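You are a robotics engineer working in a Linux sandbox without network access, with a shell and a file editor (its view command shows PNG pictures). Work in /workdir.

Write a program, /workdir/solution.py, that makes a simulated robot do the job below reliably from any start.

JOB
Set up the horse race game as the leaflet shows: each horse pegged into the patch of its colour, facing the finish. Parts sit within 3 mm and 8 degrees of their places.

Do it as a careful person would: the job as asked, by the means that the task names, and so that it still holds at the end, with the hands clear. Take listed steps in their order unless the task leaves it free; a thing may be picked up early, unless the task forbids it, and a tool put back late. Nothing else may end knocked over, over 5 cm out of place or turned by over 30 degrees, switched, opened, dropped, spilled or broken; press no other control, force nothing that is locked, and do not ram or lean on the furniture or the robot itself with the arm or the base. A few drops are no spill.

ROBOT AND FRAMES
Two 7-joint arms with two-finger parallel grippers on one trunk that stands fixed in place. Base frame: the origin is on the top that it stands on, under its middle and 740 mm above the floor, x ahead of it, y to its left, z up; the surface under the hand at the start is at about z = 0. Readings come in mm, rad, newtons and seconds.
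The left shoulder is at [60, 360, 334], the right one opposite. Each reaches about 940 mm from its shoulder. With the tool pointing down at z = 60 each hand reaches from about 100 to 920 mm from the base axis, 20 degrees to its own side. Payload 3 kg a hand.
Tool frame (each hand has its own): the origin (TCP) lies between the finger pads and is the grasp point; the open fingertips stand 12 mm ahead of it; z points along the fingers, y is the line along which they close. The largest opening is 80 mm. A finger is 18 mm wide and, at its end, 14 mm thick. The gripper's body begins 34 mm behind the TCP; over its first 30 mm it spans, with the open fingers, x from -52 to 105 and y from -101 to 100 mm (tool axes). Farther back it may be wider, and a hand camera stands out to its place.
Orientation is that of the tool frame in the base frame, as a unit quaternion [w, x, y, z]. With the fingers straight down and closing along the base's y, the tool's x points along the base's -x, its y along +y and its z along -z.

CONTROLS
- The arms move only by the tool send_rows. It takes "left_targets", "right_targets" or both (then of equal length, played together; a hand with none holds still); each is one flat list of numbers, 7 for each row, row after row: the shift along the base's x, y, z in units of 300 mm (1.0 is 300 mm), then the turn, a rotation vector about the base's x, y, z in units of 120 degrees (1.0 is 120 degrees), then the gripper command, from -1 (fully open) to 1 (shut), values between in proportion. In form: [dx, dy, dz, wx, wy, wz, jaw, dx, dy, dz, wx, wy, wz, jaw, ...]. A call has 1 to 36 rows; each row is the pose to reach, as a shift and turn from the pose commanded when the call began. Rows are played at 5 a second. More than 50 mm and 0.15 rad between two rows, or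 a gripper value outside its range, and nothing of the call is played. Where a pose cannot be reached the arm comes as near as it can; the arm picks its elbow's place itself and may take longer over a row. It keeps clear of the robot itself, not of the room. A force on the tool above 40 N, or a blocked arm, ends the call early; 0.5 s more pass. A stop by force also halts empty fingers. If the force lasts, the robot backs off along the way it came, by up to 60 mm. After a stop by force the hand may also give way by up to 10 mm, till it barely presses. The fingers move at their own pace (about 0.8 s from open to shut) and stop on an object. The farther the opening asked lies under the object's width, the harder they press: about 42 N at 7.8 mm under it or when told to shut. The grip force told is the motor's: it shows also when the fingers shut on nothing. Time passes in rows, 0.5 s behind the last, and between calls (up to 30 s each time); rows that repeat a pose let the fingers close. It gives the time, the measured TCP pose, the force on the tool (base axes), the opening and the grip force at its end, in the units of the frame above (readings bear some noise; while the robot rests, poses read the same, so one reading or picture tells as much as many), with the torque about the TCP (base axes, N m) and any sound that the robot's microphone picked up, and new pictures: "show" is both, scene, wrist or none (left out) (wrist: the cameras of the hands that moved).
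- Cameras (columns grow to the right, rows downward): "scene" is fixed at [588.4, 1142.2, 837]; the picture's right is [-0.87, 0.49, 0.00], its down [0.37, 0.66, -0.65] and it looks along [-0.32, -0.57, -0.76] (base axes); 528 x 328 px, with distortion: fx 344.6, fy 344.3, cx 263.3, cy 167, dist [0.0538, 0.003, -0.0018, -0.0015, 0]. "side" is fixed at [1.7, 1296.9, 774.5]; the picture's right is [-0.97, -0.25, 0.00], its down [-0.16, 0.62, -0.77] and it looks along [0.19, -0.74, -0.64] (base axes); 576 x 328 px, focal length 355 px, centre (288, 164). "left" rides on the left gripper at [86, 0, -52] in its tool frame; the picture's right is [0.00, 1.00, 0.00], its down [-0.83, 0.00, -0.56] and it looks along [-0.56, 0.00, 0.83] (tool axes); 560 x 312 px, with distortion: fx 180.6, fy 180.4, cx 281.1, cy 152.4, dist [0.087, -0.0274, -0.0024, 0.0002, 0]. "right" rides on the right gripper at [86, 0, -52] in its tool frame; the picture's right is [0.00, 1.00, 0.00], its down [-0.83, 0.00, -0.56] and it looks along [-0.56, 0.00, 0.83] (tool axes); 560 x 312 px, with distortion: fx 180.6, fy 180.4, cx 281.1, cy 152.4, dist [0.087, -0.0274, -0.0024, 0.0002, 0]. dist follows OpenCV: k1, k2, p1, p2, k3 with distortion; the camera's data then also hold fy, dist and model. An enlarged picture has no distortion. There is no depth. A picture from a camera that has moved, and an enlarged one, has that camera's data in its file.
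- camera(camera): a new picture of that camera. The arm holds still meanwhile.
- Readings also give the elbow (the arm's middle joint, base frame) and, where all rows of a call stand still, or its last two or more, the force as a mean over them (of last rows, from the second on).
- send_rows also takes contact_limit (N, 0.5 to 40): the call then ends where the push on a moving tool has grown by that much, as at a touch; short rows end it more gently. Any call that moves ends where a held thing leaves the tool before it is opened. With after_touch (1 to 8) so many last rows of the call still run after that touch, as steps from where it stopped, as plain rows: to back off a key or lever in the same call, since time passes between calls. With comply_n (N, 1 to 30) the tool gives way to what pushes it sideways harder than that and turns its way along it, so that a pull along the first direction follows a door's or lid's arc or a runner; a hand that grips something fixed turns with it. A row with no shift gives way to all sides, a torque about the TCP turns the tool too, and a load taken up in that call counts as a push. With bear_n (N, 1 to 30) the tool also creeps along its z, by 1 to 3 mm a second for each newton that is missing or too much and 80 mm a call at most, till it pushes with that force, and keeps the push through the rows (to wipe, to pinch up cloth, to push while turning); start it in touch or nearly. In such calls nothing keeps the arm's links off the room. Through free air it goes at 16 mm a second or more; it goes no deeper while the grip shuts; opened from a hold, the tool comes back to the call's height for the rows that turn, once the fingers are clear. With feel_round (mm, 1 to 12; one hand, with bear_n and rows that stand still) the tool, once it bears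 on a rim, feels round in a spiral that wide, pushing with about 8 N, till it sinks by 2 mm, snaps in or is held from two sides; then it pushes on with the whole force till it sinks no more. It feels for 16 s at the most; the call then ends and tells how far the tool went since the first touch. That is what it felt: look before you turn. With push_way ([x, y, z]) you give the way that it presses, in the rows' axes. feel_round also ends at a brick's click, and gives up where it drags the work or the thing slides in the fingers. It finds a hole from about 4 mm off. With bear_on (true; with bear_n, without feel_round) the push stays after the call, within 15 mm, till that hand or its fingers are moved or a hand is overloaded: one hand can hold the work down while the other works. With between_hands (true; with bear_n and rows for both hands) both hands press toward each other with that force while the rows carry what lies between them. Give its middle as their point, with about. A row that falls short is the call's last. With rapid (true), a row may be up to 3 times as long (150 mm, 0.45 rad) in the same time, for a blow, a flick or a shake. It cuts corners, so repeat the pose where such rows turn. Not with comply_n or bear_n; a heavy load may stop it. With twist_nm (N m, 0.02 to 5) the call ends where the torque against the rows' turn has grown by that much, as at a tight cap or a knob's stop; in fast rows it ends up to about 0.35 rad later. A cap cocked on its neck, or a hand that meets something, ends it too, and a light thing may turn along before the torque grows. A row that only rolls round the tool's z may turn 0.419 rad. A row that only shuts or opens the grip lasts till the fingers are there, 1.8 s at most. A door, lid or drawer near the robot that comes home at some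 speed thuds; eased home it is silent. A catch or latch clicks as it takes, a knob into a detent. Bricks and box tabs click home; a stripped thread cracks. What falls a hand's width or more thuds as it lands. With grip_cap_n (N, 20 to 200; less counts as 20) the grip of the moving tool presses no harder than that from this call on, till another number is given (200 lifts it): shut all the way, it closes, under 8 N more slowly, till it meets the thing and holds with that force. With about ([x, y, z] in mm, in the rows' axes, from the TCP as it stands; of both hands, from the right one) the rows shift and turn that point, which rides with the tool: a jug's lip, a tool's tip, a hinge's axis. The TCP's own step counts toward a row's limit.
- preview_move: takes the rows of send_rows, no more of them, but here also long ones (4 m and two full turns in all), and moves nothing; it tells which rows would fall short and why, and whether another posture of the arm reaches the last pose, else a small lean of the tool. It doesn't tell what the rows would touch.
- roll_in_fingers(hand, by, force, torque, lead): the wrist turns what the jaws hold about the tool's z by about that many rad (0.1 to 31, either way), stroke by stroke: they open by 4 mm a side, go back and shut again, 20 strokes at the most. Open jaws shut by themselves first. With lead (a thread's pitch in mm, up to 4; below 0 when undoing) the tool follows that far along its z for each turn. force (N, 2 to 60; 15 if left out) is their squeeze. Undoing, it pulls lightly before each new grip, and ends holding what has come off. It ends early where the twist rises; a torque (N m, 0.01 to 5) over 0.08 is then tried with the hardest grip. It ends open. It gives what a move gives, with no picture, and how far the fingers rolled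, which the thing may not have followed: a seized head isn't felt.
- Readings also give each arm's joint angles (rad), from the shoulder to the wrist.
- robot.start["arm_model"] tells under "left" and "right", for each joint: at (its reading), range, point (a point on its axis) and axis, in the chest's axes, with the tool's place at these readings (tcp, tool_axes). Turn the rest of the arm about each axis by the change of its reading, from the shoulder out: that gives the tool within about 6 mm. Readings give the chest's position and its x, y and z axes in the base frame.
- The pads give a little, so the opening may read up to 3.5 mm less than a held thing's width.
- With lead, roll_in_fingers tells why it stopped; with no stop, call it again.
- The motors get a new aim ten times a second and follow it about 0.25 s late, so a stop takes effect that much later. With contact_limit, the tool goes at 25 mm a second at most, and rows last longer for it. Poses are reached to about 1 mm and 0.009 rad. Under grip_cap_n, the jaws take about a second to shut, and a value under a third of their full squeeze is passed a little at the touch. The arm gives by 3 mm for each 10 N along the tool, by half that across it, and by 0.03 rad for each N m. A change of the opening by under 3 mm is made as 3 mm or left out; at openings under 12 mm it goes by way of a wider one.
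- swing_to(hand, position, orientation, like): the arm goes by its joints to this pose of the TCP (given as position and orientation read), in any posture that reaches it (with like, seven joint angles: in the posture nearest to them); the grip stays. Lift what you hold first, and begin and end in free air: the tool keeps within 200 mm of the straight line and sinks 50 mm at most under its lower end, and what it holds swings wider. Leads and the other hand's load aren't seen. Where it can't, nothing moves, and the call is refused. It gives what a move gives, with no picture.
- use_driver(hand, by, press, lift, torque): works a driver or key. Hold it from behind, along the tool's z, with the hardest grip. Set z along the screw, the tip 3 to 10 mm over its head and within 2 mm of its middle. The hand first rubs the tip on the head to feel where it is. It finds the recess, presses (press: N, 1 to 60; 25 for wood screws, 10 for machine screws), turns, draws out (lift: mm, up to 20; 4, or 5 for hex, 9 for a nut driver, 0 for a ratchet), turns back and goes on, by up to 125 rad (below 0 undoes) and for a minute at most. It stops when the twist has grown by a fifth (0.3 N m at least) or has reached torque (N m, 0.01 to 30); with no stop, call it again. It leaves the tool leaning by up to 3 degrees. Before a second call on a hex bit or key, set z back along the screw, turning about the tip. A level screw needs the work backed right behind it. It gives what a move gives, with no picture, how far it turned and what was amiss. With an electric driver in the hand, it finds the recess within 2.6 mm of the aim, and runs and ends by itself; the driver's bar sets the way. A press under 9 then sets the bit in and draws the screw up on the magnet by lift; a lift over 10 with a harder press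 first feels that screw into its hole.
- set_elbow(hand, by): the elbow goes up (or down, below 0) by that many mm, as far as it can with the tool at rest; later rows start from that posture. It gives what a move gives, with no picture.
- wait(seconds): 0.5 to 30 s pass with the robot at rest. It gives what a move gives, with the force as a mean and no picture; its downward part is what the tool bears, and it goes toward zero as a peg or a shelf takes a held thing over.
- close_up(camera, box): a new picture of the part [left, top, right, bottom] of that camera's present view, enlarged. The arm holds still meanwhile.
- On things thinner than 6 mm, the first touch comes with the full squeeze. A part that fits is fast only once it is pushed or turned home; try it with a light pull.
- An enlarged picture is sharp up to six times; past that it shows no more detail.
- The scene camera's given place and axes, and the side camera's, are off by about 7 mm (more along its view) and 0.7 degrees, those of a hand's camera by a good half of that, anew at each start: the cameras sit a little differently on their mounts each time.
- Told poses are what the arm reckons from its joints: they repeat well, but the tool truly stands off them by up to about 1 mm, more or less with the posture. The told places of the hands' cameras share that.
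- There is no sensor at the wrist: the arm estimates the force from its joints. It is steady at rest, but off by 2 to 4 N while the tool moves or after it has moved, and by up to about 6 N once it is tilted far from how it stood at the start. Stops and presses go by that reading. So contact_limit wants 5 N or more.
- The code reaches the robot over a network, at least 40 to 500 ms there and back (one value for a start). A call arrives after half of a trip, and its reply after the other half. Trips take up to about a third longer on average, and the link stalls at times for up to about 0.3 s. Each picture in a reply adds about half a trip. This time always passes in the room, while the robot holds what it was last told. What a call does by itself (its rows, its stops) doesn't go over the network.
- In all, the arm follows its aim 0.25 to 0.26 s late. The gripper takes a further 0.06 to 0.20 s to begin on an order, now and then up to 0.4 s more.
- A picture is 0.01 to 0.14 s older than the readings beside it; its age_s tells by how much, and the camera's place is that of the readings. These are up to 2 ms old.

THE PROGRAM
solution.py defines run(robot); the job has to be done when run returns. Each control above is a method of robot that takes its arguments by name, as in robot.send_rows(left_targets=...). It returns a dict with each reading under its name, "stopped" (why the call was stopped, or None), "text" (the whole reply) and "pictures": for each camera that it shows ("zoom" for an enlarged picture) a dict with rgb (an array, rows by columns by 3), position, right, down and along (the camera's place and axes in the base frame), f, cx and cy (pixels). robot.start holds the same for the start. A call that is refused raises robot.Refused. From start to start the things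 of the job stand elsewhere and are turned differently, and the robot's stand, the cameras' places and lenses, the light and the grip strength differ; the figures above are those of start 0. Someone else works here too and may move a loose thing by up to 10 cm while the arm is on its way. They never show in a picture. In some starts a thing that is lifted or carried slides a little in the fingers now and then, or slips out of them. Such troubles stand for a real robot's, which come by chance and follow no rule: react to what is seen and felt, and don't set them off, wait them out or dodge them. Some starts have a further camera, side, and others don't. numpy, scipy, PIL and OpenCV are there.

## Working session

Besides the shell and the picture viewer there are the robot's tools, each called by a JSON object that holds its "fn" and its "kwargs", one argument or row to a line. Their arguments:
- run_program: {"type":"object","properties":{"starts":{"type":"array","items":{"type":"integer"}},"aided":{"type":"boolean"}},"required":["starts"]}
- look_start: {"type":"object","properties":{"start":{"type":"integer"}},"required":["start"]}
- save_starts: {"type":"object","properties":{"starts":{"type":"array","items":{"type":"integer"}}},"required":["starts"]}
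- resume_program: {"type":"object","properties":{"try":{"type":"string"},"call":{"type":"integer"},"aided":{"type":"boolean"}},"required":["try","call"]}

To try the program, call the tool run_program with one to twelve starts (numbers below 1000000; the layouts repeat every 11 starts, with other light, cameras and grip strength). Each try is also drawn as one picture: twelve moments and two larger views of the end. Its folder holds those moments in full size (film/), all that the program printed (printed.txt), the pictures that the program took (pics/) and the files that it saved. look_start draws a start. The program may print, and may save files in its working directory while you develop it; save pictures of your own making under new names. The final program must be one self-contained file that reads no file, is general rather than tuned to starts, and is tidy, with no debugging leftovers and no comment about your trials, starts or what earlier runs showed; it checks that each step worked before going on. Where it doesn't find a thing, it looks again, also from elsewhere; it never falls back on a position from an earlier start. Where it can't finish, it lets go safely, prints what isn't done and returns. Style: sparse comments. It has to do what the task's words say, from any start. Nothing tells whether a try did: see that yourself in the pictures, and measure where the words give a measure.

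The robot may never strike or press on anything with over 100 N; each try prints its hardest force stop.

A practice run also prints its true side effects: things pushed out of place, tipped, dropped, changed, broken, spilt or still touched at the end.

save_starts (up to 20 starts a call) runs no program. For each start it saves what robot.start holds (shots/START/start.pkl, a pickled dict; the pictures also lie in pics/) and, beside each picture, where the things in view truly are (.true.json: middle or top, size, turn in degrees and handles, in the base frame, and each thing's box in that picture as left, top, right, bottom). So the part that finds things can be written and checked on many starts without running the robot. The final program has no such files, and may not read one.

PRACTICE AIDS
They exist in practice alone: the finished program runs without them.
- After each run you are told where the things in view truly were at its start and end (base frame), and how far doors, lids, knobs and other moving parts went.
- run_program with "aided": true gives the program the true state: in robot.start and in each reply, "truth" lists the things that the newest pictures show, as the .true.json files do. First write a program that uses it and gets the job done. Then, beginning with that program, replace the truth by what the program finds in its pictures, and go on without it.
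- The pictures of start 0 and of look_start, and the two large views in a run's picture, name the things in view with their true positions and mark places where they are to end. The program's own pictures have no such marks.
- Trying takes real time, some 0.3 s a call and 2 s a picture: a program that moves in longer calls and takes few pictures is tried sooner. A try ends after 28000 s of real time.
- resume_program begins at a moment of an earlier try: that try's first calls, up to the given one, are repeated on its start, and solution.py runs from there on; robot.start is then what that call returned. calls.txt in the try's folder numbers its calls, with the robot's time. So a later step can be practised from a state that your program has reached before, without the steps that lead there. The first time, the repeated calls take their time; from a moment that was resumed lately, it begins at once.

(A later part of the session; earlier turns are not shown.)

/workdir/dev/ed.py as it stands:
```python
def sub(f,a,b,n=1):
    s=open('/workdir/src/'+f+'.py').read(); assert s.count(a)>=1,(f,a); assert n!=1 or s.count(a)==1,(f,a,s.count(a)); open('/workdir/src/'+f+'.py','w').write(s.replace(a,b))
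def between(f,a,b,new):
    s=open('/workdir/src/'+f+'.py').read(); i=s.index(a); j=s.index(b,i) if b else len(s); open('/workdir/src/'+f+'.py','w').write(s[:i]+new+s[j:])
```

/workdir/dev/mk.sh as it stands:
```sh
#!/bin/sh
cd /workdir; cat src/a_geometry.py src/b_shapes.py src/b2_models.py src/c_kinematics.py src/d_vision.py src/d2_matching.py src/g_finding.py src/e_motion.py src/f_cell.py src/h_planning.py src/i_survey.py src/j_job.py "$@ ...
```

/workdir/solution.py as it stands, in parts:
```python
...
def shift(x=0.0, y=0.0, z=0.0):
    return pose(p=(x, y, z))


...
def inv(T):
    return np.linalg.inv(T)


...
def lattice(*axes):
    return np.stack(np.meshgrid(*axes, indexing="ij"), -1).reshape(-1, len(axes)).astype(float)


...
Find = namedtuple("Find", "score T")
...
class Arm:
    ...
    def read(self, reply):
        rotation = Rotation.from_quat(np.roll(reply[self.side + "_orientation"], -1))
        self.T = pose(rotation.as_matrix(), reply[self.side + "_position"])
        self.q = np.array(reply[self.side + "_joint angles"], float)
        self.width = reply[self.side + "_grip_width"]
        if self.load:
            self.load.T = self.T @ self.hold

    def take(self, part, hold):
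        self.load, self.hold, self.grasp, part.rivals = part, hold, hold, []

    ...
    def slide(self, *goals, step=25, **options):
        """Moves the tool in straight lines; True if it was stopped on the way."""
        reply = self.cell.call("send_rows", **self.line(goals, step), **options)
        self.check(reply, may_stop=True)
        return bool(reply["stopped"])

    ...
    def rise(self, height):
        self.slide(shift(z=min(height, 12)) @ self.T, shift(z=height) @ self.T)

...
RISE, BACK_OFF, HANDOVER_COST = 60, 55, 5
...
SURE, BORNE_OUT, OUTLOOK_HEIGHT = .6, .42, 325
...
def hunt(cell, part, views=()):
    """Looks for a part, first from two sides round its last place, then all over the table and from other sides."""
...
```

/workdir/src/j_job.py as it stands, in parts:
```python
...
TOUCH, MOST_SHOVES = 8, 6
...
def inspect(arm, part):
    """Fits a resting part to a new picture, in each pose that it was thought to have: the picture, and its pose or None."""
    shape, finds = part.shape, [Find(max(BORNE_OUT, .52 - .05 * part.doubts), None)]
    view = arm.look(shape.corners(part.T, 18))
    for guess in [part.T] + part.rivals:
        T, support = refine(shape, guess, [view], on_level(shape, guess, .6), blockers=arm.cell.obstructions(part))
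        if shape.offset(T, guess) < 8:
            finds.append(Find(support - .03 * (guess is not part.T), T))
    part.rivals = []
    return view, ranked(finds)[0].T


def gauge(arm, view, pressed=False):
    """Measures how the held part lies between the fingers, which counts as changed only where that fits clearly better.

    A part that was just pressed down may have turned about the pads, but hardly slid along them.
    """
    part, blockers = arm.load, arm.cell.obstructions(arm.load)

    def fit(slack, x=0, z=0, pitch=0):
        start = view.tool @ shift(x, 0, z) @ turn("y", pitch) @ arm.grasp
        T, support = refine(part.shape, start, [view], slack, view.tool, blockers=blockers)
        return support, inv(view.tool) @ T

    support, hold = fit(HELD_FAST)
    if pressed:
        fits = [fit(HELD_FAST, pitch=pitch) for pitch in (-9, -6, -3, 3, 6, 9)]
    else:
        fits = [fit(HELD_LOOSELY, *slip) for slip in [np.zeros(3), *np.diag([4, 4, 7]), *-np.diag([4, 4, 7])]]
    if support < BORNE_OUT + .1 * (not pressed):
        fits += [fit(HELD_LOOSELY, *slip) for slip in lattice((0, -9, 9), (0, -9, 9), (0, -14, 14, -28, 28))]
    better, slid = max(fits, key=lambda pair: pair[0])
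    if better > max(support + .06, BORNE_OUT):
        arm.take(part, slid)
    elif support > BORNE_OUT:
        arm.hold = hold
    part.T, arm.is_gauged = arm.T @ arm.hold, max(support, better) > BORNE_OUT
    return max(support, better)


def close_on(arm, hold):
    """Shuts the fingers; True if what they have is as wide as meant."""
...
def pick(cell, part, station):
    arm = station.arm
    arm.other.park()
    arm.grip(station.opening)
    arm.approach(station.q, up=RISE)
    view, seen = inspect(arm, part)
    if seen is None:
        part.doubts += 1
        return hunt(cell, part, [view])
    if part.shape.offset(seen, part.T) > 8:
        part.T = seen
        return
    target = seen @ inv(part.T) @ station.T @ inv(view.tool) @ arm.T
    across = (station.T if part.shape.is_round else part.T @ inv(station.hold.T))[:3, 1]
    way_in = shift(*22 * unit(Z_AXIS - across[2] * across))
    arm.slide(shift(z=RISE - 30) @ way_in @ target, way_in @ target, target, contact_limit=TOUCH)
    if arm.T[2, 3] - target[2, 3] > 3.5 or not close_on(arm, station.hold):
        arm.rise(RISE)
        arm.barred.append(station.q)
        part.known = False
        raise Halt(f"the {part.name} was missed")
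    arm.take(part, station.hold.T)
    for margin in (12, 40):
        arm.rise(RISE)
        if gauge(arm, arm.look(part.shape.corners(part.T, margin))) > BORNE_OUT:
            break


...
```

```bash
cd /workdir; cat src/c_kinematics.py src/h_planning.py
```

```text
# ---------------------------------------------------------------- arm and hand shapes

LINKS = [(0, 0, 0), (0, 0, -90), (0, 316, 90), (82.5, 0, 90), (-82.5, 384, -90), (0, 0, 90), (88, 207, 90)]
JOINT_SIGNS = {"left": [-1, 1, -1, -1, -1, -1, -1], "right": [1, 1, 1, -1, 1, -1, 1]}
JOINT_ZEROS = np.array([0, 0, 0, 0, 0, np.pi, np.pi])
SWIVELS = np.radians([0, 180] + [s * a for a in (3, 7, 12, 19, 28, 40, 55, 70, 88, 108, 130, 155) for s in (1, -1)])
# Balls round the right arm's links: frame, centre, radius. The left arm is its mirror image.
BALLS = np.array([
    (0, 0, 0, -105, 66), (1, 0, 0, 0, 62), (1, 0, 0, 72, 62), (1, 0, 0, -72, 62),
    (2, 0, 0, -215, 66), (2, 0, 0, -145, 58), (2, 15, 0, -75, 62),
    (3, 0, 0, 55, 60), (3, 0, 0, -55, 60), (4, 0, 0, -290, 62), (4, 0, 0, -215, 58),
    (4, 0, 45, -150, 45), (4, 0, 85, -85, 38), (4, 0, 78, 0, 56), (5, 0, 0, 0, 55),
    (6, 0, 0, -250, 50), (6, 0, 0, -200, 48), (6, 0, 0, -150, 48)], float)
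UPPER_ARM, ELBOW, WRIST = 4, 7, 13
PALM = [Box((-20, -102, -110), (21, 102, -40)), Box((-17, -96, -42), (17, 96, -34)),
        Box((-53, -17, -85), (-20, 17, -45)), Box((-14, -13, -28), (14, 13, 1), shift(86, 0, -52) @ turn("y", -34)),
        Box((20, -6, -98), (80, 6, -68)), Box((-36, -50, -152), (36, 92, -110))]
DOWNWARD = turn("y", 180)
CAMERA = frame(unit([-0.8268, 0, -0.5624]), unit([-0.5624, 0, 0.8268]), (86, 0, -52))
TABLE = Box((-1200, -2000, -100), (1200, 2000, 0))
TRUNK = [Ball((0, 0, z), 51) for z in (10, 40, 70)] + [
    Box((-125, -30, 80), (75, 30, 117)), Box((-22, -22, 0), (22, 22, 900), shift(-10, 0, 115) @ turn("y", -13))]
COLUMNS = [Ball((60, y, z), r) for y in (-360, 360) for z, r in ((0, 78), (40, 75), (80, 70), (125, 64), (170, 60))]
FEET = [Box((-94, y - w, 0), (60, y + w, z)) for y in (-360, 360) for w, z in ((95, 25), (70, 110))]
STAND = TRUNK + COLUMNS + FEET
# The robot keeps this far from its own parts.
KEEP_OFF = ([solid.grown(4) for solid in TRUNK] + [solid.grown(8) for solid in FEET]
            + [Ball((60, y, z), 96) for y in (-354, 354) for z in (0, 35, 70, 105, 140)])


def fingers(width):
    w = width / 2
    halves = [((-9, w, -6), (9, w + 15, 12)), ((-10, w + 9, -15), (10, w + 21, -6)),
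              ((-11, w + 10, -34), (11, w + 27, -15))]
    return [Box(lo, hi, turn("z", a)) for lo, hi in halves for a in (0, 180)]


PALM_POINTS = np.vstack([b.skin(s) for b, s in zip(PALM, (13, 9, 16, 14, 20, 30))])
PALM_CORNERS = np.vstack([b.skin(36) for b in PALM])


@functools.lru_cache(64)
def hand_points(width, fine=True):
    if fine:
        return np.vstack([PALM_POINTS] + [b.skin(6.5) for b in fingers(width)])
    return np.vstack([PALM_CORNERS] + [b.skin(20) for b in fingers(width)])


HAND_COUNT = len(hand_points(80, fine=False))


class Chain:
    """Forward and inverse kinematics of one arm, in the joint angles that the robot tells."""

    def __init__(self, start, side):
        model = start["arm_model"][side]
        self.shoulder = np.array(start["chest position"]) + model["point"][0]
        self.low, self.high = np.array(model["range"]).T
        self.signs = np.array(JOINT_SIGNS[side])
        self.centres = BALLS[:, 1:4] * [1, -1 if side == "left" else 1, 1]

    def frames(self, q):
        q = np.atleast_2d(q) * self.signs + JOINT_ZEROS
        T, out = shift(*self.shoulder), []
        for (a, d, alpha), t in zip(LINKS, q.T):
            Z = np.tile(shift(z=d), (len(t), 1, 1))
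            Z[:, 0, 0], Z[:, 0, 1], Z[:, 1, 0], Z[:, 1, 1] = np.cos(t), -np.sin(t), np.sin(t), np.cos(t)
            ca, sa = np.cos(np.radians(alpha)), np.sin(np.radians(alpha))
            T = T @ np.array([[1, 0, 0, a], [0, ca, -sa, 0], [0, sa, ca, 0], [0, 0, 0, 1]]) @ Z
            out.append(T)
        return np.stack(out, 1)

    def balls(self, frames):
        F = frames[:, BALLS[:, 0].astype(int)]
        return (F[..., :3, :3] @ self.centres[..., None])[..., 0] + F[..., :3, 3]

    def postures(self, T):
        """All sampled postures for tool poses T (n, 4, 4): (n, k, 7), nan where there is none."""
        x7, y7, z7, p = (T[:, None, :3, i] for i in range(4))
        out = (p - 207 * z7 - self.shoulder) * [1, 1, 0]
        out = unit(out) + [0, 0, -1] * dot(unit(out), z7)[..., None]
        q7 = np.arctan2(-dot(out, y7), dot(out, x7)) + np.tile(SWIVELS, 4)
        bend, flip = (np.repeat(s, len(SWIVELS)) for s in ([1, -1, 1, -1], [1, 1, -1, -1]))
        cos, sin = (lambda a: np.cos(a)[..., None]), (lambda a: np.sin(a)[..., None])
        x6, y6 = x7 * cos(q7) - y7 * sin(q7), -z7
        D = self.shoulder - (p - 207 * z7 - 88 * x6)
        upper, lower, lean = np.hypot(82.5, 316), np.hypot(82.5, 384), np.arctan2(384, -82.5)
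        with np.errstate(invalid="ignore"):
            inner = np.arccos((upper ** 2 + lower ** 2 - dot(D, D)) / (2 * upper * lower))
            q4 = inner - lean - np.arctan2(316, -82.5)
            across, along = upper * np.cos(lean - inner) + 82.5, upper * np.sin(lean - inner) - 384
            dx, dy = dot(D, x6), dot(D, y6)
            q6 = np.arctan2(dx, dy) + bend * np.arccos(along / np.hypot(dx, dy))
            z5, x5 = x6 * sin(q6) + y6 * cos(q6), x6 * cos(q6) - y6 * sin(q6)
            x4 = (D - along[..., None] * z5) / across[..., None]
            q5 = np.arctan2(-dot(x5, np.cross(x4, z5)), dot(x5, x4))
            x3, z3 = x4 * cos(q4) - z5 * sin(q4), x4 * sin(q4) + z5 * cos(q4)
            q2, q1 = flip * np.arccos(z3[..., 2]), np.arctan2(flip * z3[..., 1], flip * z3[..., 0])
            c1, s1 = np.cos(q1), np.sin(q1)
            q3 = np.arctan2(x3[..., 1] * c1 - x3[..., 0] * s1,
                            (x3[..., 0] * c1 + x3[..., 1] * s1) * np.cos(q2) - x3[..., 2] * np.sin(q2))
            q = (np.stack([q1, q2, q3, q4, q5, q6, q7], -1) - JOINT_ZEROS) * self.signs
            q = (q - self.low) % (2 * np.pi) + self.low
            q[~(self.slack(q) > 0.03).all(-1)] = np.nan
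        return q

    def slack(self, q):
        return np.minimum(q - self.low, self.high - q)

    def strain(self, q):
        """How awkward postures are; infinite for none."""
        near_end = np.maximum(0, 1 - self.slack(q) / [.4, .3, .4, .2, .4, .3, .35]) ** 2
        stretched = np.maximum(0, 1.05 - q[..., 3]) ** 2 * 12
        cost = 2 * near_end.sum(-1) + stretched + q ** 2 @ [.05, .1, .5, 0, .3, 0, 0]
        return np.where(np.isnan(cost), np.inf, cost)



# ---------------------------------------------------------------- choosing grips

# A hold is the part's pose in the tool frame; a station is where and how an arm takes or leaves the part.
Hold = namedtuple("Hold", "T width cost")
Station = namedtuple("Station", "cost arm hold T q opening closing")
Meeting = namedtuple("Meeting", "giver giving taker taking hold T")
RISE, BACK_OFF, HANDOVER_COST = 60, 55, 5
AJAR, PUSH_GAP = 15, 6

# Closing axis, middle of the gripped spot, width there and a cost.
GRIP_SPOTS = {
    HORSE: [(s * axis, *rest) for s in (1, -1) for axis, *rest in (
        (Y_AXIS, (0, 0, 22), 10, 0), (Y_AXIS, (-10, 0, 23), 10, .5), (Y_AXIS, (10, 0, 24), 10, .4), (Y_AXIS, (17, 0, 31), 10, 1.5),
        (X_AXIS, (0, 0, 22), 62, 1.5), (X_AXIS, (0, 0, -1), 50, .5), (Z_AXIS, (-3, 0, 15), 30.5, 1.5))],
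    FENCE: [(Y_AXIS, (x, 0, z), width, cost + (z - 19) / 20) for z in (19, 25)
            for x, width, cost in ((0, 10, .1), (-24, 8, 0), (24, 8, 0), (-48, 10, 1.5), (48, 10, 1.5))]
    + [(Z_AXIS, (0, 0, 15), 30, .5), (Z_AXIS, (-30, 0, 18.5), 20, .3), (Z_AXIS, (30, 0, 18.5), 20, .3)],
    CUP: [(Y_AXIS, (0, 0, 32), 25.6, 0), (Y_AXIS, (0, 0, 2), 22, .5)],
    POST: [(Y_AXIS, (0, 0, z), 14, cost) for z, cost in ((18, .5), (32, .2), (46, 0), (57, 0), (67, .3))],
    BEAM: [(axis, (x, 0, z), width, abs(x) / 100) for axis, z, width in ((Y_AXIS, 14, 16), (Z_AXIS, 13, 26))
           for x in (-75, -55, -30, 0, 30, 55, 75)]}
# Roll and yaw by which the hand may be askew to the part, from square on to bold.
SKEWS = [[(0, 0)], list(lattice((0, -4, 4, -8, 8), (0,))), [*lattice((0, -8, 8, -16, 16), (0, -15, 15, -30, 30)), *lattice((-25, 25, -35, 35), (0,))]]


@functools.cache
def holds_of(shape):
    holds = []
    for axis, centre, width, cost in GRIP_SPOTS[shape]:
        tools = np.array([frame(axis, np.roll(np.abs(axis), 1), centre) @ turn("y", a) @ shift(z=-depth)
                          for a, depth in lattice(np.arange(0, 360, 15), (0, 4.5, 8.5) + (13,) * bool(axis[2]))])
        X = apply(inv(tools), shape.skin[::3])
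        free = np.minimum(clearance(PALM, X, 5) - 3.5, clearance(fingers(width + 1), X, 1)).min(1) > 0
        holds += [Hold(inv(T), width, cost + (np.linalg.norm(T[:3, 3] - centre) / 8) ** 2) for T in tools[free]]
    return holds


def is_watchable(shape, hold):
    """Whether the hand's camera has an end of the held part in view."""
    d = apply(inv(CAMERA) @ hold, np.array([(x, 0, shape.hi[2]) for x in (shape.lo[0], shape.hi[0])]))
    return shape is not BEAM or (np.abs(d[:, 1]) < .72 * d[:, 2]).any()


def crowding(gap, least):
    return np.where(gap < least, np.inf, 2 * (1 - np.minimum(gap, 9) / 9) ** 2)


def hand_cost(cell, part, tools, opening):
    """A cost for each tool pose that grows as the hand nears anything but the part."""
    X = apply(tools, hand_points(opening))
    others = [apply(other.T, other.shape.hull) for other in cell.parts if other is not part and other.T is not None]
    others = np.vstack(others + [np.zeros((0, 3))])
    others = others[np.linalg.norm(others - tools[:, :3, 3].mean(0), axis=1) < 240]
    return (crowding(clearance([TABLE] + cell.floors(), X, 9).min(1), 1.2) / 2 + crowding(clearance(cell.fixtures(), X, 9).min(1), 1.5)
            + crowding(clearance(PALM + fingers(opening), apply(inv(tools), others), 9).min(1, initial=9), 1.5))


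def askew(tools, pivots, roll, yaw):
    turns = Rotation.from_rotvec(np.radians(yaw) * Z_AXIS) * Rotation.from_rotvec(np.radians(roll) * unit(np.cross(tools[:, :3, 1], Z_AXIS)))
    out = tools.copy()
    out[:, :3, :3], out[:, :3, 3] = turns.as_matrix() @ tools[:, :3, :3], pivots + turns.apply(tools[:, :3, 3] - pivots)
    return out


def approaches(cell, part, T, holds, skews, placing):
    """The free tool poses from above for the part at T: rows of cost, hold number, pose and opening."""
    square = T @ part.shape.symmetries[:, None] @ inv(np.array([hold.T for hold in holds]))
    slant = np.abs(square[..., 2, 1])
    turns, which = np.nonzero((square[..., 2, 2] < -.45) & (slant < np.clip(slant.min(0) + .05, .2, .2 if placing else .72)))
    square, found = square[turns, which], []
    widths = np.array([hold.width for hold in holds])[which]
    for roll, yaw in skews if len(square) else ():
        tools = askew(square, (T if placing else square)[..., :3, 3], roll, yaw)
        cost = abs(roll) / (3 if placing else 5) + abs(yaw) / 8 + 3 * (1 + tools[:, 2, 2]) + placing * 10 * (tools[:, 2, 2] + .68).clip(0)
        cost += 8 * (np.abs(square[:, 2, 1]) - .2).clip(0)
        wanted = apply(tools, hand_points(10, fine=False))[..., 2].min(1) > 1
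        for width, (spare, price) in itertools.product(set(widths), ((7, 0),) if placing else ((14, 0), (7, .8))):
            rows, opening = np.flatnonzero(wanted & (widths == width)), min(80, width + spare + .6 * abs(yaw) + .3 * abs(roll) * (not placing))
            if len(rows) and (roll or yaw) and not placing:
                rows = rows[clearance(PALM + fingers(opening), apply(inv(tools[rows]) @ T, part.shape.skin[::5]), 3).min(1) > 2]
            for i, near in zip(rows, hand_cost(cell, part, tools[rows], opening)) if len(rows) else ():
                wanted[i] = near > .8
                if near < np.inf:
                    found.append((cost[i] + near + price, which[i], tools[i], opening))
    return found


def stations(cell, part, found, holds, arms, closing=EYE):
    """For each arm and hold the best of the approaches, the cheapest first. Closing is a move that has to follow."""
    best, tools = {}, np.array([row[2] for row in found])
    for arm in arms if found else ():
        q, strain = arm.free_postures(closing @ tools, shift(z=RISE) @ tools, cell.solids(part), arm.other.berth(arm.other.rest))
        totals = strain + arm.reluctance + [row[0] + HANDOVER_COST * (closing is not EYE) for row in found]
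        for i in np.argsort(totals)[:np.isfinite(totals).sum()]:
            _, number, tool, opening = found[i]
            best.setdefault((arm, number), Station(totals[i], arm, holds[number], tool, q[i], opening, closing))
    return sorted(best.values(), key=lambda station: station.cost + station.hold.cost)


def takings(cell, part, holds, boldness):
    pegged = clearance(cell.floors(), apply(part.T, part.shape.hull)).min() < -5
    skews = SKEWS[min(boldness, 2 - pegged) * (not part.shape.is_round)]
    return stations(cell, part, approaches(cell, part, part.T, holds, skews, False), holds, cell.arms)


def hinged_leavings(cell, fence, goal, holds, arms, end):
    """Ways to set a fence ajar, with the peg at one end in its hole, and then to push its other end home."""
    reach = end * PEG_REACH[FENCE]
    yaw = end * AJAR * np.sign((inv(cell.board.T) @ goal)[1, 3])
    T = goal @ shift(reach) @ turn("z", yaw) @ shift(z=3) @ turn("y", end * 4.2) @ shift(-reach)
    if clearance(cell.part_solids(fence), apply(T, FENCE.hull)).min() < 3:
        return []
    free, home = (apply(place, np.array([-1.1 * reach, 0, 25])) * [1, 1, 0] for place in (T, goal))
    closing = shift(*home) @ turn("z", yaw / 2) @ shift(*-free)
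    found = [(cost, number, tool, opening) for cost, number, tool, opening in approaches(cell, fence, T, holds, SKEWS[0], True)
             if np.linalg.norm((tool[:3, 3] - free)[:2]) < 9 and hand_cost(cell, fence, closing @ tool[None], opening + 6) < np.inf]
    return stations(cell, fence, found, holds, arms, closing)


def leavings(cell, part, goal, holds, arms, boldness):
    strays = [solid for other in cell.loose() if other is not part for solid in other.solids()]
    if clearance(strays, apply(goal, part.shape.skin[::5])).min() < 2:
        return []
    skews = SKEWS[min(boldness, 1) * (not part.shape.is_round)]
    found = stations(cell, part, approaches(cell, part, goal, holds, skews, True), holds, arms)
    if part.shape is FENCE and boldness and not any(station.cost < HANDOVER_COST + 2 for station in found):
        found += [station for end in (1, -1) for station in hinged_leavings(cell, part, goal, holds, arms, end)]
    return sorted(found, key=lambda station: station.cost + station.hold.cost)


def sharing_costs(shape, first, seconds):
    """How well each second hold goes with the first: costs, and the second's tool pose in the first's frame."""
    tools = first.T @ shape.symmetries[::1 + shape.is_round, None] @ inv(np.array([hold.T for hold in seconds]))
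    mine, gap = PALM + fingers(first.width + 10), np.zeros(tools.shape[:2])
    apart = np.linalg.norm(tools[..., :3, 3] - 150 * tools[..., :3, 2] + 150 * Z_AXIS, axis=-1) > 150
    for width in {hold.width for hold in seconds}:
        rows = np.array([hold.width == width for hold in seconds]) & apart
        gap[rows] = clearance(mine, apply(tools[rows], hand_points(width + 14, fine=False)), 15).min(1, initial=15)
    cost = 1.5 * crowding(gap * .6, 2.5) + .6 * np.abs(tools[..., 2, 2] + .2)
    return cost.min(0), tools[cost.argmin(0), np.arange(len(seconds))]


def meeting(cell, part, giver, first, second, relative):
    """Postures in which the giver, with the first hold, can pass the part on, or None."""
    taker = giver.other
    sweeps = [relative @ shift(z=-back) for back in (0, 15, 35)] + [shift(z=back) @ relative for back in (15, 35)]
    if clearance(PALM + fingers(first.width + 10), apply(np.array(sweeps), hand_points(second.width + 14))).min() < 3.5:
        return None
    wrists = np.array([-200 * Z_AXIS, apply(relative, -200 * Z_AXIS)])
    across = unit(wrists[1] - wrists[0]) * np.sign(taker.chain.shoulder[1])
    middle = relative[:3, 3] / 2
    up = wrists.mean(0) - middle + [1, .1, 0]
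    local = inv(frame(across, unit(up - (up @ across) * across), middle))
    board = cell.board.T[1, 3]
    places = lattice((300, 390, 480), np.linspace(0, .8 * board, 2 + int(abs(board) / 150)), (190, 260, 340), (-35, 0, 35), (0, 35, 70))
    tools = np.array([shift(x, y, z) @ turn("z", yaw) @ turn("y", -pitch) @ local for x, y, z, yaw, pitch in places])
    solids = cell.solids(part)
    giving, cost = giver.free_postures(tools, tools @ shift(z=-BACK_OFF), solids, [])
    taking, strain = taker.free_postures(tools @ relative, tools @ relative @ shift(z=-BACK_OFF), solids, [])
    cost = .5 * (cost + strain) + (places[:, 2] - 190) / 200 + np.abs(places[:, 1] - board) / 500
    laden = np.vstack([hand_points(first.width + 10, fine=False), apply(first.T, part.shape.hull)])
    for i in np.argsort(cost)[:min(40, np.isfinite(cost).sum())]:
        sides = (giver, giving[i], laden, taking[i]), (taker, taking[i], hand_points(second.width + 14, fine=False), giving[i])
        if all(arm.room(q, points, solids + STAND + arm.other.links(opposite)[:WRIST + 2])[0] > 22 for arm, q, points, opposite in sides):
            return Meeting(giver, giving[i], taker, taking[i], second, relative)
    return None


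def relays(cell, part, starts, ends):
    """Ways from a start to an end by one or two hand-overs: their costs, ends and hand-overs, the cheapest first."""
    shape, holds, ways = part.shape, holds_of(part.shape), []
    for start in starts[:30]:
        others = [end for end in ends if end.arm is not start.arm][:60]
        for end, cost, relative in zip(others, *sharing_costs(shape, start.hold, [end.hold for end in others])) if others else ():
            ways.append((HANDOVER_COST + cost + end.hold.cost, start, end, [(start.arm, start.hold, end.hold, relative)]))
    if min((way[0] + way[1].cost + way[2].cost for way in ways), default=np.inf) > 3.2 * HANDOVER_COST:
        prices = np.array([hold.cost for hold in holds])
        for arm in cell.arms:
            firsts, lasts = ([(s, *sharing_costs(shape, s.hold, holds)) for s in [s for s in side if s.arm is arm][:10]] for side in (starts, ends))
            for (start, there, outward), (end, back, inward) in itertools.product(firsts, lasts):
                i = np.argmin(there + back + prices)
                steps = [(arm, start.hold, holds[i], outward[i]), (arm.other, holds[i], end.hold, inv(inward[i]))]
                ways.append((2 * HANDOVER_COST + there[i] + back[i] + prices[i] + end.hold.cost, start, end, steps))
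    ways = [(cost + start.cost + start.hold.cost + end.cost, start, end, steps) for cost, start, end, steps in ways]
    return sorted((way for way in ways if way[0] < np.inf), key=lambda way: way[0])


def plan(cell, part, goal):
    """The cheapest way to bring the part to its goal: its cost and the stations and meetings on it, none if there is no way."""
    holds, holder, best = holds_of(part.shape), cell.holder(part), (np.inf, [])
    for boldness, enough in enumerate((7, 30, 0)):
        if holder:
            starts = [Station(0, holder, holder.held(), None, None, None, None)]
            ends = leavings(cell, part, goal, [starts[0].hold], [holder], boldness)
        else:
            starts, ends = takings(cell, part, holds, boldness), []
        if not ends or ends[0].cost > 2 * HANDOVER_COST:
            ends += leavings(cell, part, goal, [hold for hold in holds if is_watchable(part.shape, hold.T)], cell.arms, boldness)
        direct = [(start.cost + start.hold.cost + end.cost, [start, end]) for start in starts for end in ends
                  if start.arm is end.arm and start.hold is end.hold]
        best = min(direct + [best], key=lambda way: way[0])
        for cost, start, end, steps in relays(cell, part, starts, ends)[:12] if boldness and best[0] > 2 * HANDOVER_COST else ():
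            meetings = [meeting(cell, part, *step) for step in steps] if cost < best[0] else [None]
            if all(meetings):
                best = cost, [start, *meetings, end]
        if best[0] < enough:
            break
    return best


def slides(cell, part):
    """Level shifts by which the part can be pushed over what it lies on, the shortest first."""
    X, floors, found = apply(part.T, part.shape.hull), cell.floors(), []
    limits = [(solid, min(solid.distance(X).min() - 3, 1)) for solid in cell.solids(part)[1:] + STAND]
    for bearing in np.radians(heading(cell.board.T[:3, 0]) + np.arange(0, 360, 2.5)):
        steps = np.arange(0, 400, 8)[:, None] * [np.cos(bearing), np.sin(bearing), 0]
        feet = (part.centre + steps) * [1, 1, 0] + Z_AXIS
        free = ((clearance(floors, feet) < 0) | (clearance(floors, feet[0]) > 0)) & (feet[:, 0] >= min(feet[0, 0], 60))
        for solid, least in limits:
            free &= clearance([solid], X + steps[:, None], 2).min(1) > least
        found += list(steps[np.logical_and.accumulate(free)][3:])
    return sorted(found, key=np.linalg.norm)


def pushes(cell, part, way):
    """The ways to set the shut fingers down behind the part so as to push it this way, the cheapest first."""
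    track = shift(*part.centre[:2]) @ turn("z", heading(way))
    X, tools, costs = apply(inv(track) @ part.T, part.shape.skin[::3]), [], []
    for aside, level, yaw, tilt in lattice((0, -14, 14), (3, 13, BOARD_HEIGHT + 3), np.arange(0, 360, 15), np.arange(-60, 61, 15)):
        T = shift(0, aside, level) @ turn("z", yaw) @ DOWNWARD @ turn("y", tilt) @ shift(9 * np.sign(tilt), 0, -12)
        low = apply(T, hand_points(0))
        low = low[low[:, 2] < max(X[:, 2].max(), level) + 3]
        ahead = X[(X[:, 1] > low[:, 1].min() - 4) & (X[:, 1] < low[:, 1].max() + 4) & (X[:, 2] > level + 1)]
        if len(ahead) > 5:
            tools.append(track @ shift(ahead[:, 0].min() - low[:, 0].max() - PUSH_GAP) @ T)
            costs.append(abs(aside) / 4 + level / 20 + abs(tilt) / 30 + 1.5 * abs(np.sin(np.radians(2 * yaw))))
    costs += hand_cost(cell, part, np.array(tools), 0)
    found = [(costs[i], i, tools[i], 0) for i in np.flatnonzero(costs < np.inf)]
    return stations(cell, part, found, [Hold(EYE, 0, 0)] * len(tools), cell.arms)


def clear_share(cell, part, push, step):
    """How much of this shift the pushing arm can make while it stays clear."""
    arm, shares, hand = push.arm, span(0, 1, 15 / np.linalg.norm(step)), hand_points(0, fine=False)
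    tools, track = np.array([shift(*share * step) @ push.T for share in shares]), [push.q]
    for T in tools[np.logical_and.accumulate(hand_cost(cell, part, tools, 0) < np.inf)][1:]:
        q = arm.nearest_posture(T, track[-1])
        if q is None or arm.travel(q, track[-1]) > .6 or arm.moved(q, RISE) is None:
            break
        track.append(q)
    gaps = np.minimum(arm.room(track, hand[:0], cell.solids(part)), arm.room(track, hand, arm.other.berth(arm.other.rest)))
    return shares[:len(track)][np.logical_and.accumulate(gaps > 2)].max(initial=0)


def shoving(cell, part):
    """How to push a part that can't be gripped to where it can, or at least has more room; or None."""
    home, goals, best = part.T, [], (np.inf, None)
    lengthwise = heading(home[:3, (part.shape.hi - part.shape.lo).argmax()])
    for step in slides(cell, part):
        length = np.linalg.norm(step)
        if all(length / 40 < price + 12 and np.linalg.norm(step - other) > 20 + length / 8 for price, other in goals):
            part.T = shift(*step) @ home
            grips = [grip.cost + grip.hold.cost for grip in takings(cell, part, holds_of(part.shape), 0)]
            room = clearance(cell.leaflet.solids() + KEEP_OFF, part.centre, 130) + clearance(cell.part_solids(part), part.centre, 50)
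            slant = abs(np.sin(2 * np.radians(heading(step) - lengthwise)))
            goals.append((length / 40 + min(grips + [40 - room / 8]) + 3 - room / 60 + 3 * slant, step))
    part.T = home
    for price, step in sorted(goals, key=lambda goal: goal[0])[:40]:
        step = step + PUSH_GAP * unit(step)
        for push in pushes(cell, part, step)[:30] if price + 1 < best[0] else ():
            share = clear_share(cell, part, push, step) if price + push.cost < best[0] else 0
            cost = price + push.cost + (share < 1) * (16 - 12 * share)
            if share * np.linalg.norm(step) > 20 + PUSH_GAP and cost < best[0]:
                best = cost, push._replace(closing=shift(*share * step))
    return best[1]
```

```bash
cd /workdir/runs; grep -B26 -A16 "did not go in" 033_start777/log.txt | grep -vE "tour|search|tumbled" | cut -c1-200 | head -50; for s in 772 773 775; do echo == $s; grep -B4 -A9 "not seen to be down" 033_start$s/log.txt | grep -vE "tour|search|tumbled" | cut -c1-170; done
```

```text
 164  285.4   81     gauge 0.61 0.62 0.66 0.67 0.64 0.67 0.68 0.66 n8 0.68 SLID [-0.9 -0.6 -0.4] [ 1.  -1.8  0.3] tilt 57.6 
 164  285.4   84  plan black horse [483.9 313.  177.4] 19.0 <meet [391. 286. 202.] w50> <meet [389. 322. 179.] w10> [r c6.6 tilt31 roll-8 at[19.  0. 35.] w10+7]
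 164  285.4   84   hand_over
 171  298.6   84     gauge 0.77 0.76 0.76 0.76 0.78 0.77 0.67 0.76 n8 0.78  [-0.2 -0.3 -0. ] [ 0.  -0.   0.2] tilt 65.5 
 172  298.6   84     fit hand_over horse 0.81 [ 2.9 -0.2 -0.5 -0.  -0.6 -0.6] yaw -157.6 tilt 65.2 
 174  304.2   84    closed True 53.0 50
 181  318.3   85     gauge 0.80 0.67 0.68 0.67 0.68 0.67 0.67 0.61 n8 0.80  [-0.6  1.5 -0.8] [-0.3 -0.4  0.4] tilt 64.8 
 181  318.3   87  plan black horse [401.3 311.2 184.1] 13.5 <meet [389. 321. 178.] w10> [r c6.6 tilt31 roll-8 at[19.  0. 35.] w10+7]
 181  318.3   87   hand_over
 190  335.2   88     gauge 0.79 0.67 0.66 0.66 0.67 0.66 0.61 0.79 n8 0.79  [-0.5  1.5 -0.9] [-0.4 -0.4  0.3] tilt 64.0 
 191  335.2   88     fit hand_over horse 0.74 [-1.3 -0.2  0.5  0.3  0.2 -0.2] yaw -158.1 tilt 64.3 
 193  340.2   88    closed True 10.1 10
 197  346.8   89     gauge 0.76 0.82 0.82 0.77 0.82 0.82 0.81 0.82 n8 0.82  [-0.1 -0.4 -0.1] [ 0.5 -0.1  0.1] tilt 64.7 
 197  346.8   89  plan black horse [396.8 310.5 185.7] 6.7 [r c6.7 tilt31 roll-8 at[19.  0. 35.] w11+7]
 197  346.8   89   place
 200  350.2   89     gauge 0.76 0.81 0.77 0.65 0.77 0.76 0.77 0.81 n8 0.81  [-0.2  0.  -0. ] [-0.1 -0.  -0.2] tilt 7.2 
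 200  350.2   89     fit aim board 0.76 [-3.5 -2.4 -0.3  0.2 -0.1 -0.1] yaw -89.8 tilt 0.2 
 202  352.7   90     gauge 0.78 0.77 0.79 0.77 0.77 0.77 0.79 0.82 n8 0.82  [-0.1  0.1 -0. ] [ 0.1 -0.2 -0.3] tilt 7.9 
 202  352.7   90     fit aim board 0.75 [-0.  -0.  -0.2  0.1 -0.1 -0. ] yaw -89.9 tilt 0.1 
 203  354.0   90    INSERT False 38.7 [ 1.5  1.6 38.6]
 205  355.1   90     gauge 0.78 0.79 0.78 0.77 0.77 0.81 0.78 0.82 n8 0.82  [-0.2  0.  -0. ] [ 0.2 -0.2 -0.3] tilt 8.0 
 205  355.1   90     fit aim board 0.75 [ 0.   0.  -0.1  0.1 -0.1  0. ] yaw -89.9 tilt 0.1 
 206  356.4   90    INSERT False 38.6 [ 1.5  1.6 38.6]
 208  357.5   90     gauge 0.77 0.78 0.78 0.78 0.77 0.78 0.78 0.80 n8 0.80  [-0.2  0.   0. ] [ 0.2 -0.2 -0.3] tilt 8.0 
 208  357.5   90     fit aim board 0.75 [ 0.   0.1 -0.2  0.1 -0.1  0. ] yaw -89.9 tilt 0.1 
 209  358.9   90    INSERT False 38.6 [ 1.5  1.6 38.6]
 210  360.1   90 HALT in place the black horse did not go in
 210  360.1   94  plan black horse [246.6 447.2 134.2] NO WAY
 210  360.1   94 SET ASIDE
 216  378.2   96    rows r 3 [588.6 -25.7  45.1] F [-1.7  0.9  1.5] w 10.1  the force on the tool changed by as much as was a
 218  380.5   96 HUNT black horse
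 229  389.9   98    doubtful cup
 229  389.9   98     seat black horse False False 0.00 0.00 0.00 0.00 
 229  389.9   98     seat cup False False 0.00 0.00 
 229  389.9  106 stock; missing [] True
 229  389.9  106  found black horse [606.3 -17.4  24.7] tilt 0 0 
 229  389.9  110  plan black horse [606.3 -17.4  24.7] 6.0 [l c0.2 tilt15 roll-0 at[-10.  -0.  23.] w10+14] [l c5.2 tilt16 roll4 at[-10.  -0.  23.] w10+7]
 229  389.9  110   pick
== 772
 319  534.8  120    rows l 7 [212.  128.9  55.3] F [ 1.  -2.3 -0.3] w 7.9  the force on the tool changed by as much as was a
 321  552.8  120     gauge 0.64 0.48 0.52 0.56 0.66 0.66 0.69 n7 0.69  [ 1.   0.4 -0.6] [-0.5  0.1 -0. ] tilt 1.0 
 321  552.8  120    INSERT True 0.0 [-0.9 -0.1 -0.5]
 324  555.7  121     seat fence True False 0.65 0.37 0.72 0.66 
 324  555.7  121 HALT in place the fence is not seen to be down
 324  555.7  122  plan fence [210.5 156.   36.9] 0.3 [r c0.1 tilt6 roll0 at[-24.   0.  19.] w8+14] [r c0.1 tilt0 roll0 at[-24.   0.  19.] w8+7]
 324  555.7  122   pick
 332  571.6  122     fit inspect fence 0.50 [-0.3 -5.5  0.1 -0.1 -0.  -0.1] yaw -89.7 tilt 5.8 
 332  571.6  122 HUNT fence
 342  582.2  124     seat fence True True 0.48 0.39 0.37 0.35 
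 342  582.2  124 stock; missing [] True
 342  582.2  124  found fence [211.4 153.9  32.2] tilt 0 0 
== 773
 321  516.6  140    rows r 7 [202.  154.8  47. ] F [0.4 1.4 0.7] w 7.9  the force on the tool changed by as much as was a
 322  516.6  140     gauge 0.71 0.61 0.64 0.68 0.58 0.49 0.53 n7 0.71  [ 0.   0.5 -0.2] [-0.1 -0.   0. ] tilt 0.1 
 322  516.6  140    INSERT True 0.6 [-0.1  0.3  0.6]
 325  519.5  140     seat fence True False 0.52 0.56 0.58 0.56 
 325  519.5  140 HALT in place the fence is not seen to be down
 325  519.5  141  plan fence [203.8 133.1  38. ] 0.3 [r c0.1 tilt6 roll0 at[24.  0. 19.] w8+14] [r c0.2 tilt0 roll0 at[24.  0. 19.] w8+7]
 325  519.5  141   pick
 329  526.5  141     fit inspect fence 0.31 [-0.1 -2.6  0.1 -0.   0.  -0.3] yaw -86.2 tilt 5.8 
 329  526.5  141 HUNT fence
 346  548.3  144     seat fence True True 0.52 0.38 0.37 0.38 
 346  548.3  144 stock; missing [] True
 346  548.3  144  found fence [204.  130.9  32.2] tilt 0 0 
== 775
 306  521.3  102    rows l 2 [463.9 409.7  55.2] F [0.6 1.  0.5] w 9.2  it sank and bears again, or is held from two side
 307  521.3  103     gauge 0.64 0.38 0.44 0.49 0.67 0.69 0.62 n7 0.69  [-0.1 -0.1 -1.1] [ 0.4  0.4 -0.1] tilt 3.1 
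 307  521.3  103    INSERT True 0.5 [ 1.1 -0.2  0.4]
 310  524.9  103     seat fence True False 0.58 0.67 0.62 0.65 
 310  524.9  103 HALT in place the fence is not seen to be down
 310  524.9  104  plan fence [466.  362.5  42.4] 4.4 [l c0.1 tilt0 roll-0 at[-48.   0.  34.] w10+14] [l c1.3 tilt0 roll0 at[-48.   0.  34.] w10+7]
 310  524.9  104   pick
 314  532.6  104     fit inspect fence 0.43 [ 0.1 -0.3  0.2  0.  -0.1  0. ] yaw -88.6 tilt 0.1 
 314  532.6  104 HUNT fence
 326  543.6  105     seat fence True True 0.50 0.38 0.42 0.42 
 326  543.6  105 stock; missing [] True
 326  543.6  105  found fence [466.2 362.7  31.9] tilt 0 0 
```

```bash
cd /workdir/runs; sed -n 155,226p 033_start771/log.txt | grep -vE "tour|search|tumbled" | cut -c1-200
```

```text
 294  543.7  109 ===  fence [-104.  122.    0.]
 294  543.7  114  plan fence [351.  -10.4  30. ] 5.8 [l c0.1 tilt0 roll0 at[48.  0. 30.] w10+14] [l c3.6 tilt8 roll8 at[48.  0. 30.] w10+7]
 294  543.7  114   pick
 300  559.5  115     fit inspect fence 0.70 [ 0.2 -0.2  0.3 -0.   0.   0.3] yaw -92.3 tilt 0.0 
 302  565.0  115    closed True 9.4 10
 303  566.7  115    rows l 3 [349.3 -57.7 109.3] F [-2.7 -0.6 -0.8] w 0.0  the held thing left the tool; the commanded pose 
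 303  566.7  115 HALT in pick the fence slipped out
 303  566.7  115 HUNT fence
 311  574.2  117     seat fence False False 0.00 0.00 0.00 0.00 
 311  574.2  117     seat fence False False 0.00 0.00 0.00 0.00 
 311  574.2  117     seat fence False False 0.00 0.00 0.00 0.00 
 311  574.2  117     seat fence False False 0.16 0.18 0.05 0.09 
 311  574.2  140 stock; missing [] True
 311  574.2  140  found fence [351.4 -11.2  30. ] tilt 0 0 
 311  574.2  145  plan fence [351.4 -11.2  30. ] 5.8 [l c0.1 tilt0 roll0 at[48.  0. 30.] w10+14] [l c3.6 tilt8 roll8 at[48.  0. 30.] w10+7]
 311  574.2  145   pick
 315  608.7  145     fit inspect fence 0.71 [ 0.3 -0.4  0.2  0.   0.   0. ] yaw -92.2 tilt 0.0 
 317  614.3  145    closed True 9.4 10
 319  615.8  145     gauge 0.71 0.71 0.67 0.53 0.67 0.71 0.67 0.71 n8 0.71  [-0.4 -0.2 -0.5] [ 0.4  0.1 -0.1] tilt 0.3 
 319  615.8  146  plan fence [351.5 -10.5  90.2] 3.5 [l c3.5 tilt8 roll8 at[48. -0. 29.] w10+7]
 319  615.8  146   place
 323  621.0  146     gauge 0.71 0.72 0.71 0.66 0.71 0.72 0.71 0.71 n8 0.72  [-0.5 -0.1 -0.3] [ 0.3  0.2 -0.1] tilt 8.0 
 323  621.0  146     fit aim board 0.66 [ 0.1  0.   0.   0.1 -0.  -0.1] yaw -89.9 tilt 0.1 
 325  624.8  147     gauge 0.68 0.70 0.69 0.64 0.70 0.70 0.69 0.69 n8 0.70  [-0.5 -0.1 -0.3] [ 0.4  0.3 -0.1] tilt 7.9 
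 325  624.8  147     fit aim board 0.66 [-0.1 -0.2  0.1  0.1  0.  -0. ] yaw -90.0 tilt 0.1 
 326  627.6  147    rows l 7 [478.  333.8  58.7] F [-0.5  2.7 -1.5] w 9.4  the force on the tool changed by as much as was a
 328  645.7  147     gauge 0.50 0.39 0.42 0.45 0.58 0.69 0.46 n7 0.69 SLID [ 2.4 -0.  -6.7] [ 0.5  6.1 -0.1] tilt 8.7 
 328  645.7  147    INSERT False 0.2 [-1.5 -0.5  0. ]
 329  647.9  150  plan fence [481.6 380.3  94.8] 14.7 <meet [390. 250. 166.] w8> <meet [390. 198. 205.] w8> [l c3.7 tilt8 roll-8 at[-24.   0.  30.] w8+7]
 329  647.9  150   hand_over
 338  669.4  152     gauge 0.59 0.67 0.50 0.64 0.67 0.67 0.67 0.68 n8 0.68 SLID [-0.7 -0.1 -0.3] [0.3 0.7 0. ] tilt 47.3 
 339  669.4  152     fit hand_over fence 0.43 [ 0.2 -0.9  0.4  0.1  0.  -0.1] yaw 90.0 tilt 47.2 
 341  675.4  152    closed True 8.1 8
 346  685.5  154     gauge 0.46 0.48 0.48 0.47 0.38 0.48 0.48 0.44 n53 0.48  [ 0.3 -0.1 -0.6] [-0.2 -0.  -0.1] tilt 47.0 
 346  685.5  156  plan fence [389.7 204.1 188.5] 9.4 <meet [390. 198. 205.] w8> [l c3.7 tilt8 roll-8 at[-24.   0.  30.] w8+7]
 346  685.5  156   hand_over
 353  698.4  158     gauge 0.48 0.52 0.53 0.52 0.42 0.52 0.55 0.51 n53 0.55 SLID [ 3.3 -0.1 -3.6] [-0.1 -2.7 -0.1] tilt 44.3 
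 353  698.4  160  plan fence [390.5 206.4 178.8] 9.4 <meet [469. 204. 275.] w8> [l c3.7 tilt8 roll-8 at[-24.   0.  30.] w8+7]
 353  698.4  160   hand_over
 363  719.6  162     gauge 0.42 0.43 0.43 0.43 0.42 0.39 0.43 0.40 n53 0.44  [0. 0. 0.] [-0.  0. -0.] tilt 45.7 
 364  719.6  162     fit hand_over fence 0.52 [ 1.2  1.1 -1.7 -0.2  0.  -0.2] yaw 54.9 tilt 45.8 
 366  727.0  162    closed True 7.2 8
 372  739.5  164     gauge 0.51 0.53 0.53 0.53 0.37 0.50 0.59 0.58 n53 0.59 SLID [-1.2  0.1 -1.6] [ 0.1 -2.9  0.1] tilt 48.5 
 372  739.5  167  plan fence [474.9 213.7 248. ] 14.7 <meet [492. 238. 244.] w8> <meet [390. 198. 205.] w8> [l c3.7 tilt8 roll-8 at[-24.   0.  30.] w8+7]
 372  739.5  167   hand_over
 379  756.0  168     gauge 0.59 0.59 0.59 0.38 0.48 0.59 0.59 0.49 n8 0.59  [0.1 0.1 0. ] [-0.   0.1 -0.2] tilt 48.0 
 380  756.0  168     fit hand_over fence 0.48 [ 0.2  0.6  0.9 -0.  -0.   0.2] yaw 55.6 tilt 48.0 
 382  762.4  168    closed True 8.1 8
 387  771.7  170     gauge 0.50 0.52 0.49 0.50 0.49 0.52 0.52 0.52 n53 0.52  [ 0.3 -0.1  0.1] [ 0.1 -0.   0. ] tilt 48.1 
 387  771.7  172  plan fence [474.7 213.5 249.4] 9.4 <meet [390. 198. 205.] w8> [l c3.7 tilt8 roll-8 at[-24.   0.  30.] w8+7]
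 387  771.7  172   hand_over
 395  788.2  172     gauge 0.61 0.62 0.62 0.62 0.52 0.62 0.62 0.57 n8 0.62  [ 0.4 -0.3 -0.1] [0.2 0.1 0.1] tilt 46.9 
 396  788.2  172     fit hand_over fence 0.57 [ 0.2  0.1 -0.7  0.5 -0.2 -0.1] yaw 89.9 tilt 46.4 
 398  794.1  172    closed True 7.2 8
 406  811.3  173     gauge 0.62 0.62 0.52 0.49 0.49 0.52 0.52 0.62 n8 0.62  [-0.3  0.2  0.4] [-0.   0.   0.2] tilt 46.5 
 406  811.3  174  plan fence [391.  211.5 178. ] 3.7 [l c3.7 tilt8 roll-8 at[24.  0. 30.] w8+7]
 406  811.3  174   place
 409  819.3  174     gauge 0.57 0.58 0.58 0.55 0.54 0.58 0.58 0.58 n8 0.58  [0.4 0.1 0.3] [0.1 0.2 0.2] tilt 8.0 
 409  819.3  174     fit aim board 0.71 [-1.8  1.7 -0.3 -0.1 -0.1  0.5] yaw -89.5 tilt 0.2 
 411  823.2  174     gauge 0.54 0.54 0.54 0.54 0.49 0.53 0.53 0.54 n8 0.54  [0.3 0.  0.4] [0.2 0.3 0.2] tilt 8.4 
 411  823.2  174     fit aim board 0.75 [-0.3  0.1 -0.1 -0.1 -0.1 -0.1] yaw -89.6 tilt 0.1 
 412  825.7  174    rows l 7 [477.4 359.3  61.2] F [-3.   0.3 -0.7] w 7.2  the force on the tool changed by as much as was a
 413  831.0  174    rows l 2 [475.9 359.   53.6] F [-2.6 -1.1 -1.7] w 7.2  it sank and bears again, or is held from two side
 414  831.0  175     gauge 0.50 0.31 0.36 0.40 0.53 0.44 0.40 n7 0.53  [-0.   0.3  0.2] [-0.3  0.4  0.1] tilt 7.7 
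 414  831.0  175    INSERT True 2.8 [-0.4 -0.6  2.2]
 417  835.0  175     seat fence True True 0.66 0.52 0.51 0.57 
 417  835.0  175 ===  fence [ 24. 122.   0.]
 417  835.0  181  plan fence [261.5  -6.5  30. ] 3.8 [l c0.1 tilt0 roll-0 at[-24.   0.  30.] w8+14] [l c3.1 tilt8 roll8 at[-24.   0.  30.] w8+7]
```

```bash
cd /workdir; cat > /tmp/e.py <<'E'
exec(open('/workdir/dev/ed.py').read())
sub('j_job','''    """Fits a resting part to a new picture, in each pose that it was thought to have: the picture, and its pose or None."""
    shape, finds = part.shape, [Find(max(BORNE_OUT, .52 - .05 * part.doubts), None)]
''','''    """Fits a resting part to a new picture, in each pose that it was thought to have: the picture, and its pose or None.

    Less will do for a part that was doubted and then found again.
    """
    shape, finds = part.shape, [Find(max(BORNE_OUT - .12 * part.is_sure, .52 - .08 * part.doubts), None)]
''')
sub('j_job','''        part.doubts += 1
        return hunt(cell, part, [view])
''','''        part.doubts += 1
        if part.doubts > 2:
            arm.barred.append(station.q)
        return hunt(cell, part, [view])
''')
sub('j_job','lattice((0, -9, 9), (0, -9, 9), (0, -14, 14, -28, 28))','lattice((0, -9, 9), (0, -9, 9, 18), (0, -14, 14, -28, 28))')
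sub('j_job','''    arm.slide(shift(z=RISE - 30) @ way_in @ target, way_in @ target, target, contact_limit=TOUCH)
    if arm.T[2, 3] - target[2, 3] > 3.5 or not close_on(arm, station.hold):
''','''    touched = arm.slide(shift(z=RISE - 30) @ way_in @ target, way_in @ target, target, contact_limit=TOUCH)
    if touched and arm.T[2, 3] > target[2, 3] + 2:
        arm.rise(1.5)
    short = max(0, arm.T[2, 3] - target[2, 3])
    if short > 7 or not close_on(arm, station.hold):
''')
sub('j_job','''    arm.take(part, station.hold.T)
''','''    arm.take(part, inv(shift(z=short) @ target) @ target @ station.hold.T)
''')
E
python3 /tmp/e.py; sh dev/mk.sh dev/wrap.py; python3 -c "import ast;ast.parse(open('solution.py').read())"; sed -n '/^def pick/,/^def hand_over/p' src/j_job.py
```

```text
def pick(cell, part, station):
    arm = station.arm
    arm.other.park()
    arm.grip(station.opening)
    arm.approach(station.q, up=RISE)
    view, seen = inspect(arm, part)
    if seen is None:
        part.doubts += 1
        if part.doubts > 2:
            arm.barred.append(station.q)
        return hunt(cell, part, [view])
    if part.shape.offset(seen, part.T) > 8:
        part.T = seen
        return
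    target = seen @ inv(part.T) @ station.T @ inv(view.tool) @ arm.T
    across = (station.T if part.shape.is_round else part.T @ inv(station.hold.T))[:3, 1]
    way_in = shift(*22 * unit(Z_AXIS - across[2] * across))
    touched = arm.slide(shift(z=RISE - 30) @ way_in @ target, way_in @ target, target, contact_limit=TOUCH)
    if touched and arm.T[2, 3] > target[2, 3] + 2:
        arm.rise(1.5)
    short = max(0, arm.T[2, 3] - target[2, 3])
    if short > 7 or not close_on(arm, station.hold):
        arm.rise(RISE)
        arm.barred.append(station.q)
        part.known = False
        raise Halt(f"the {part.name} was missed")
    arm.take(part, inv(shift(z=short) @ target) @ target @ station.hold.T)
    for margin in (12, 40):
        arm.rise(RISE)
        if gauge(arm, arm.look(part.shape.corners(part.T, margin))) > BORNE_OUT:
            break


def hand_over(cell, part, meeting):
```

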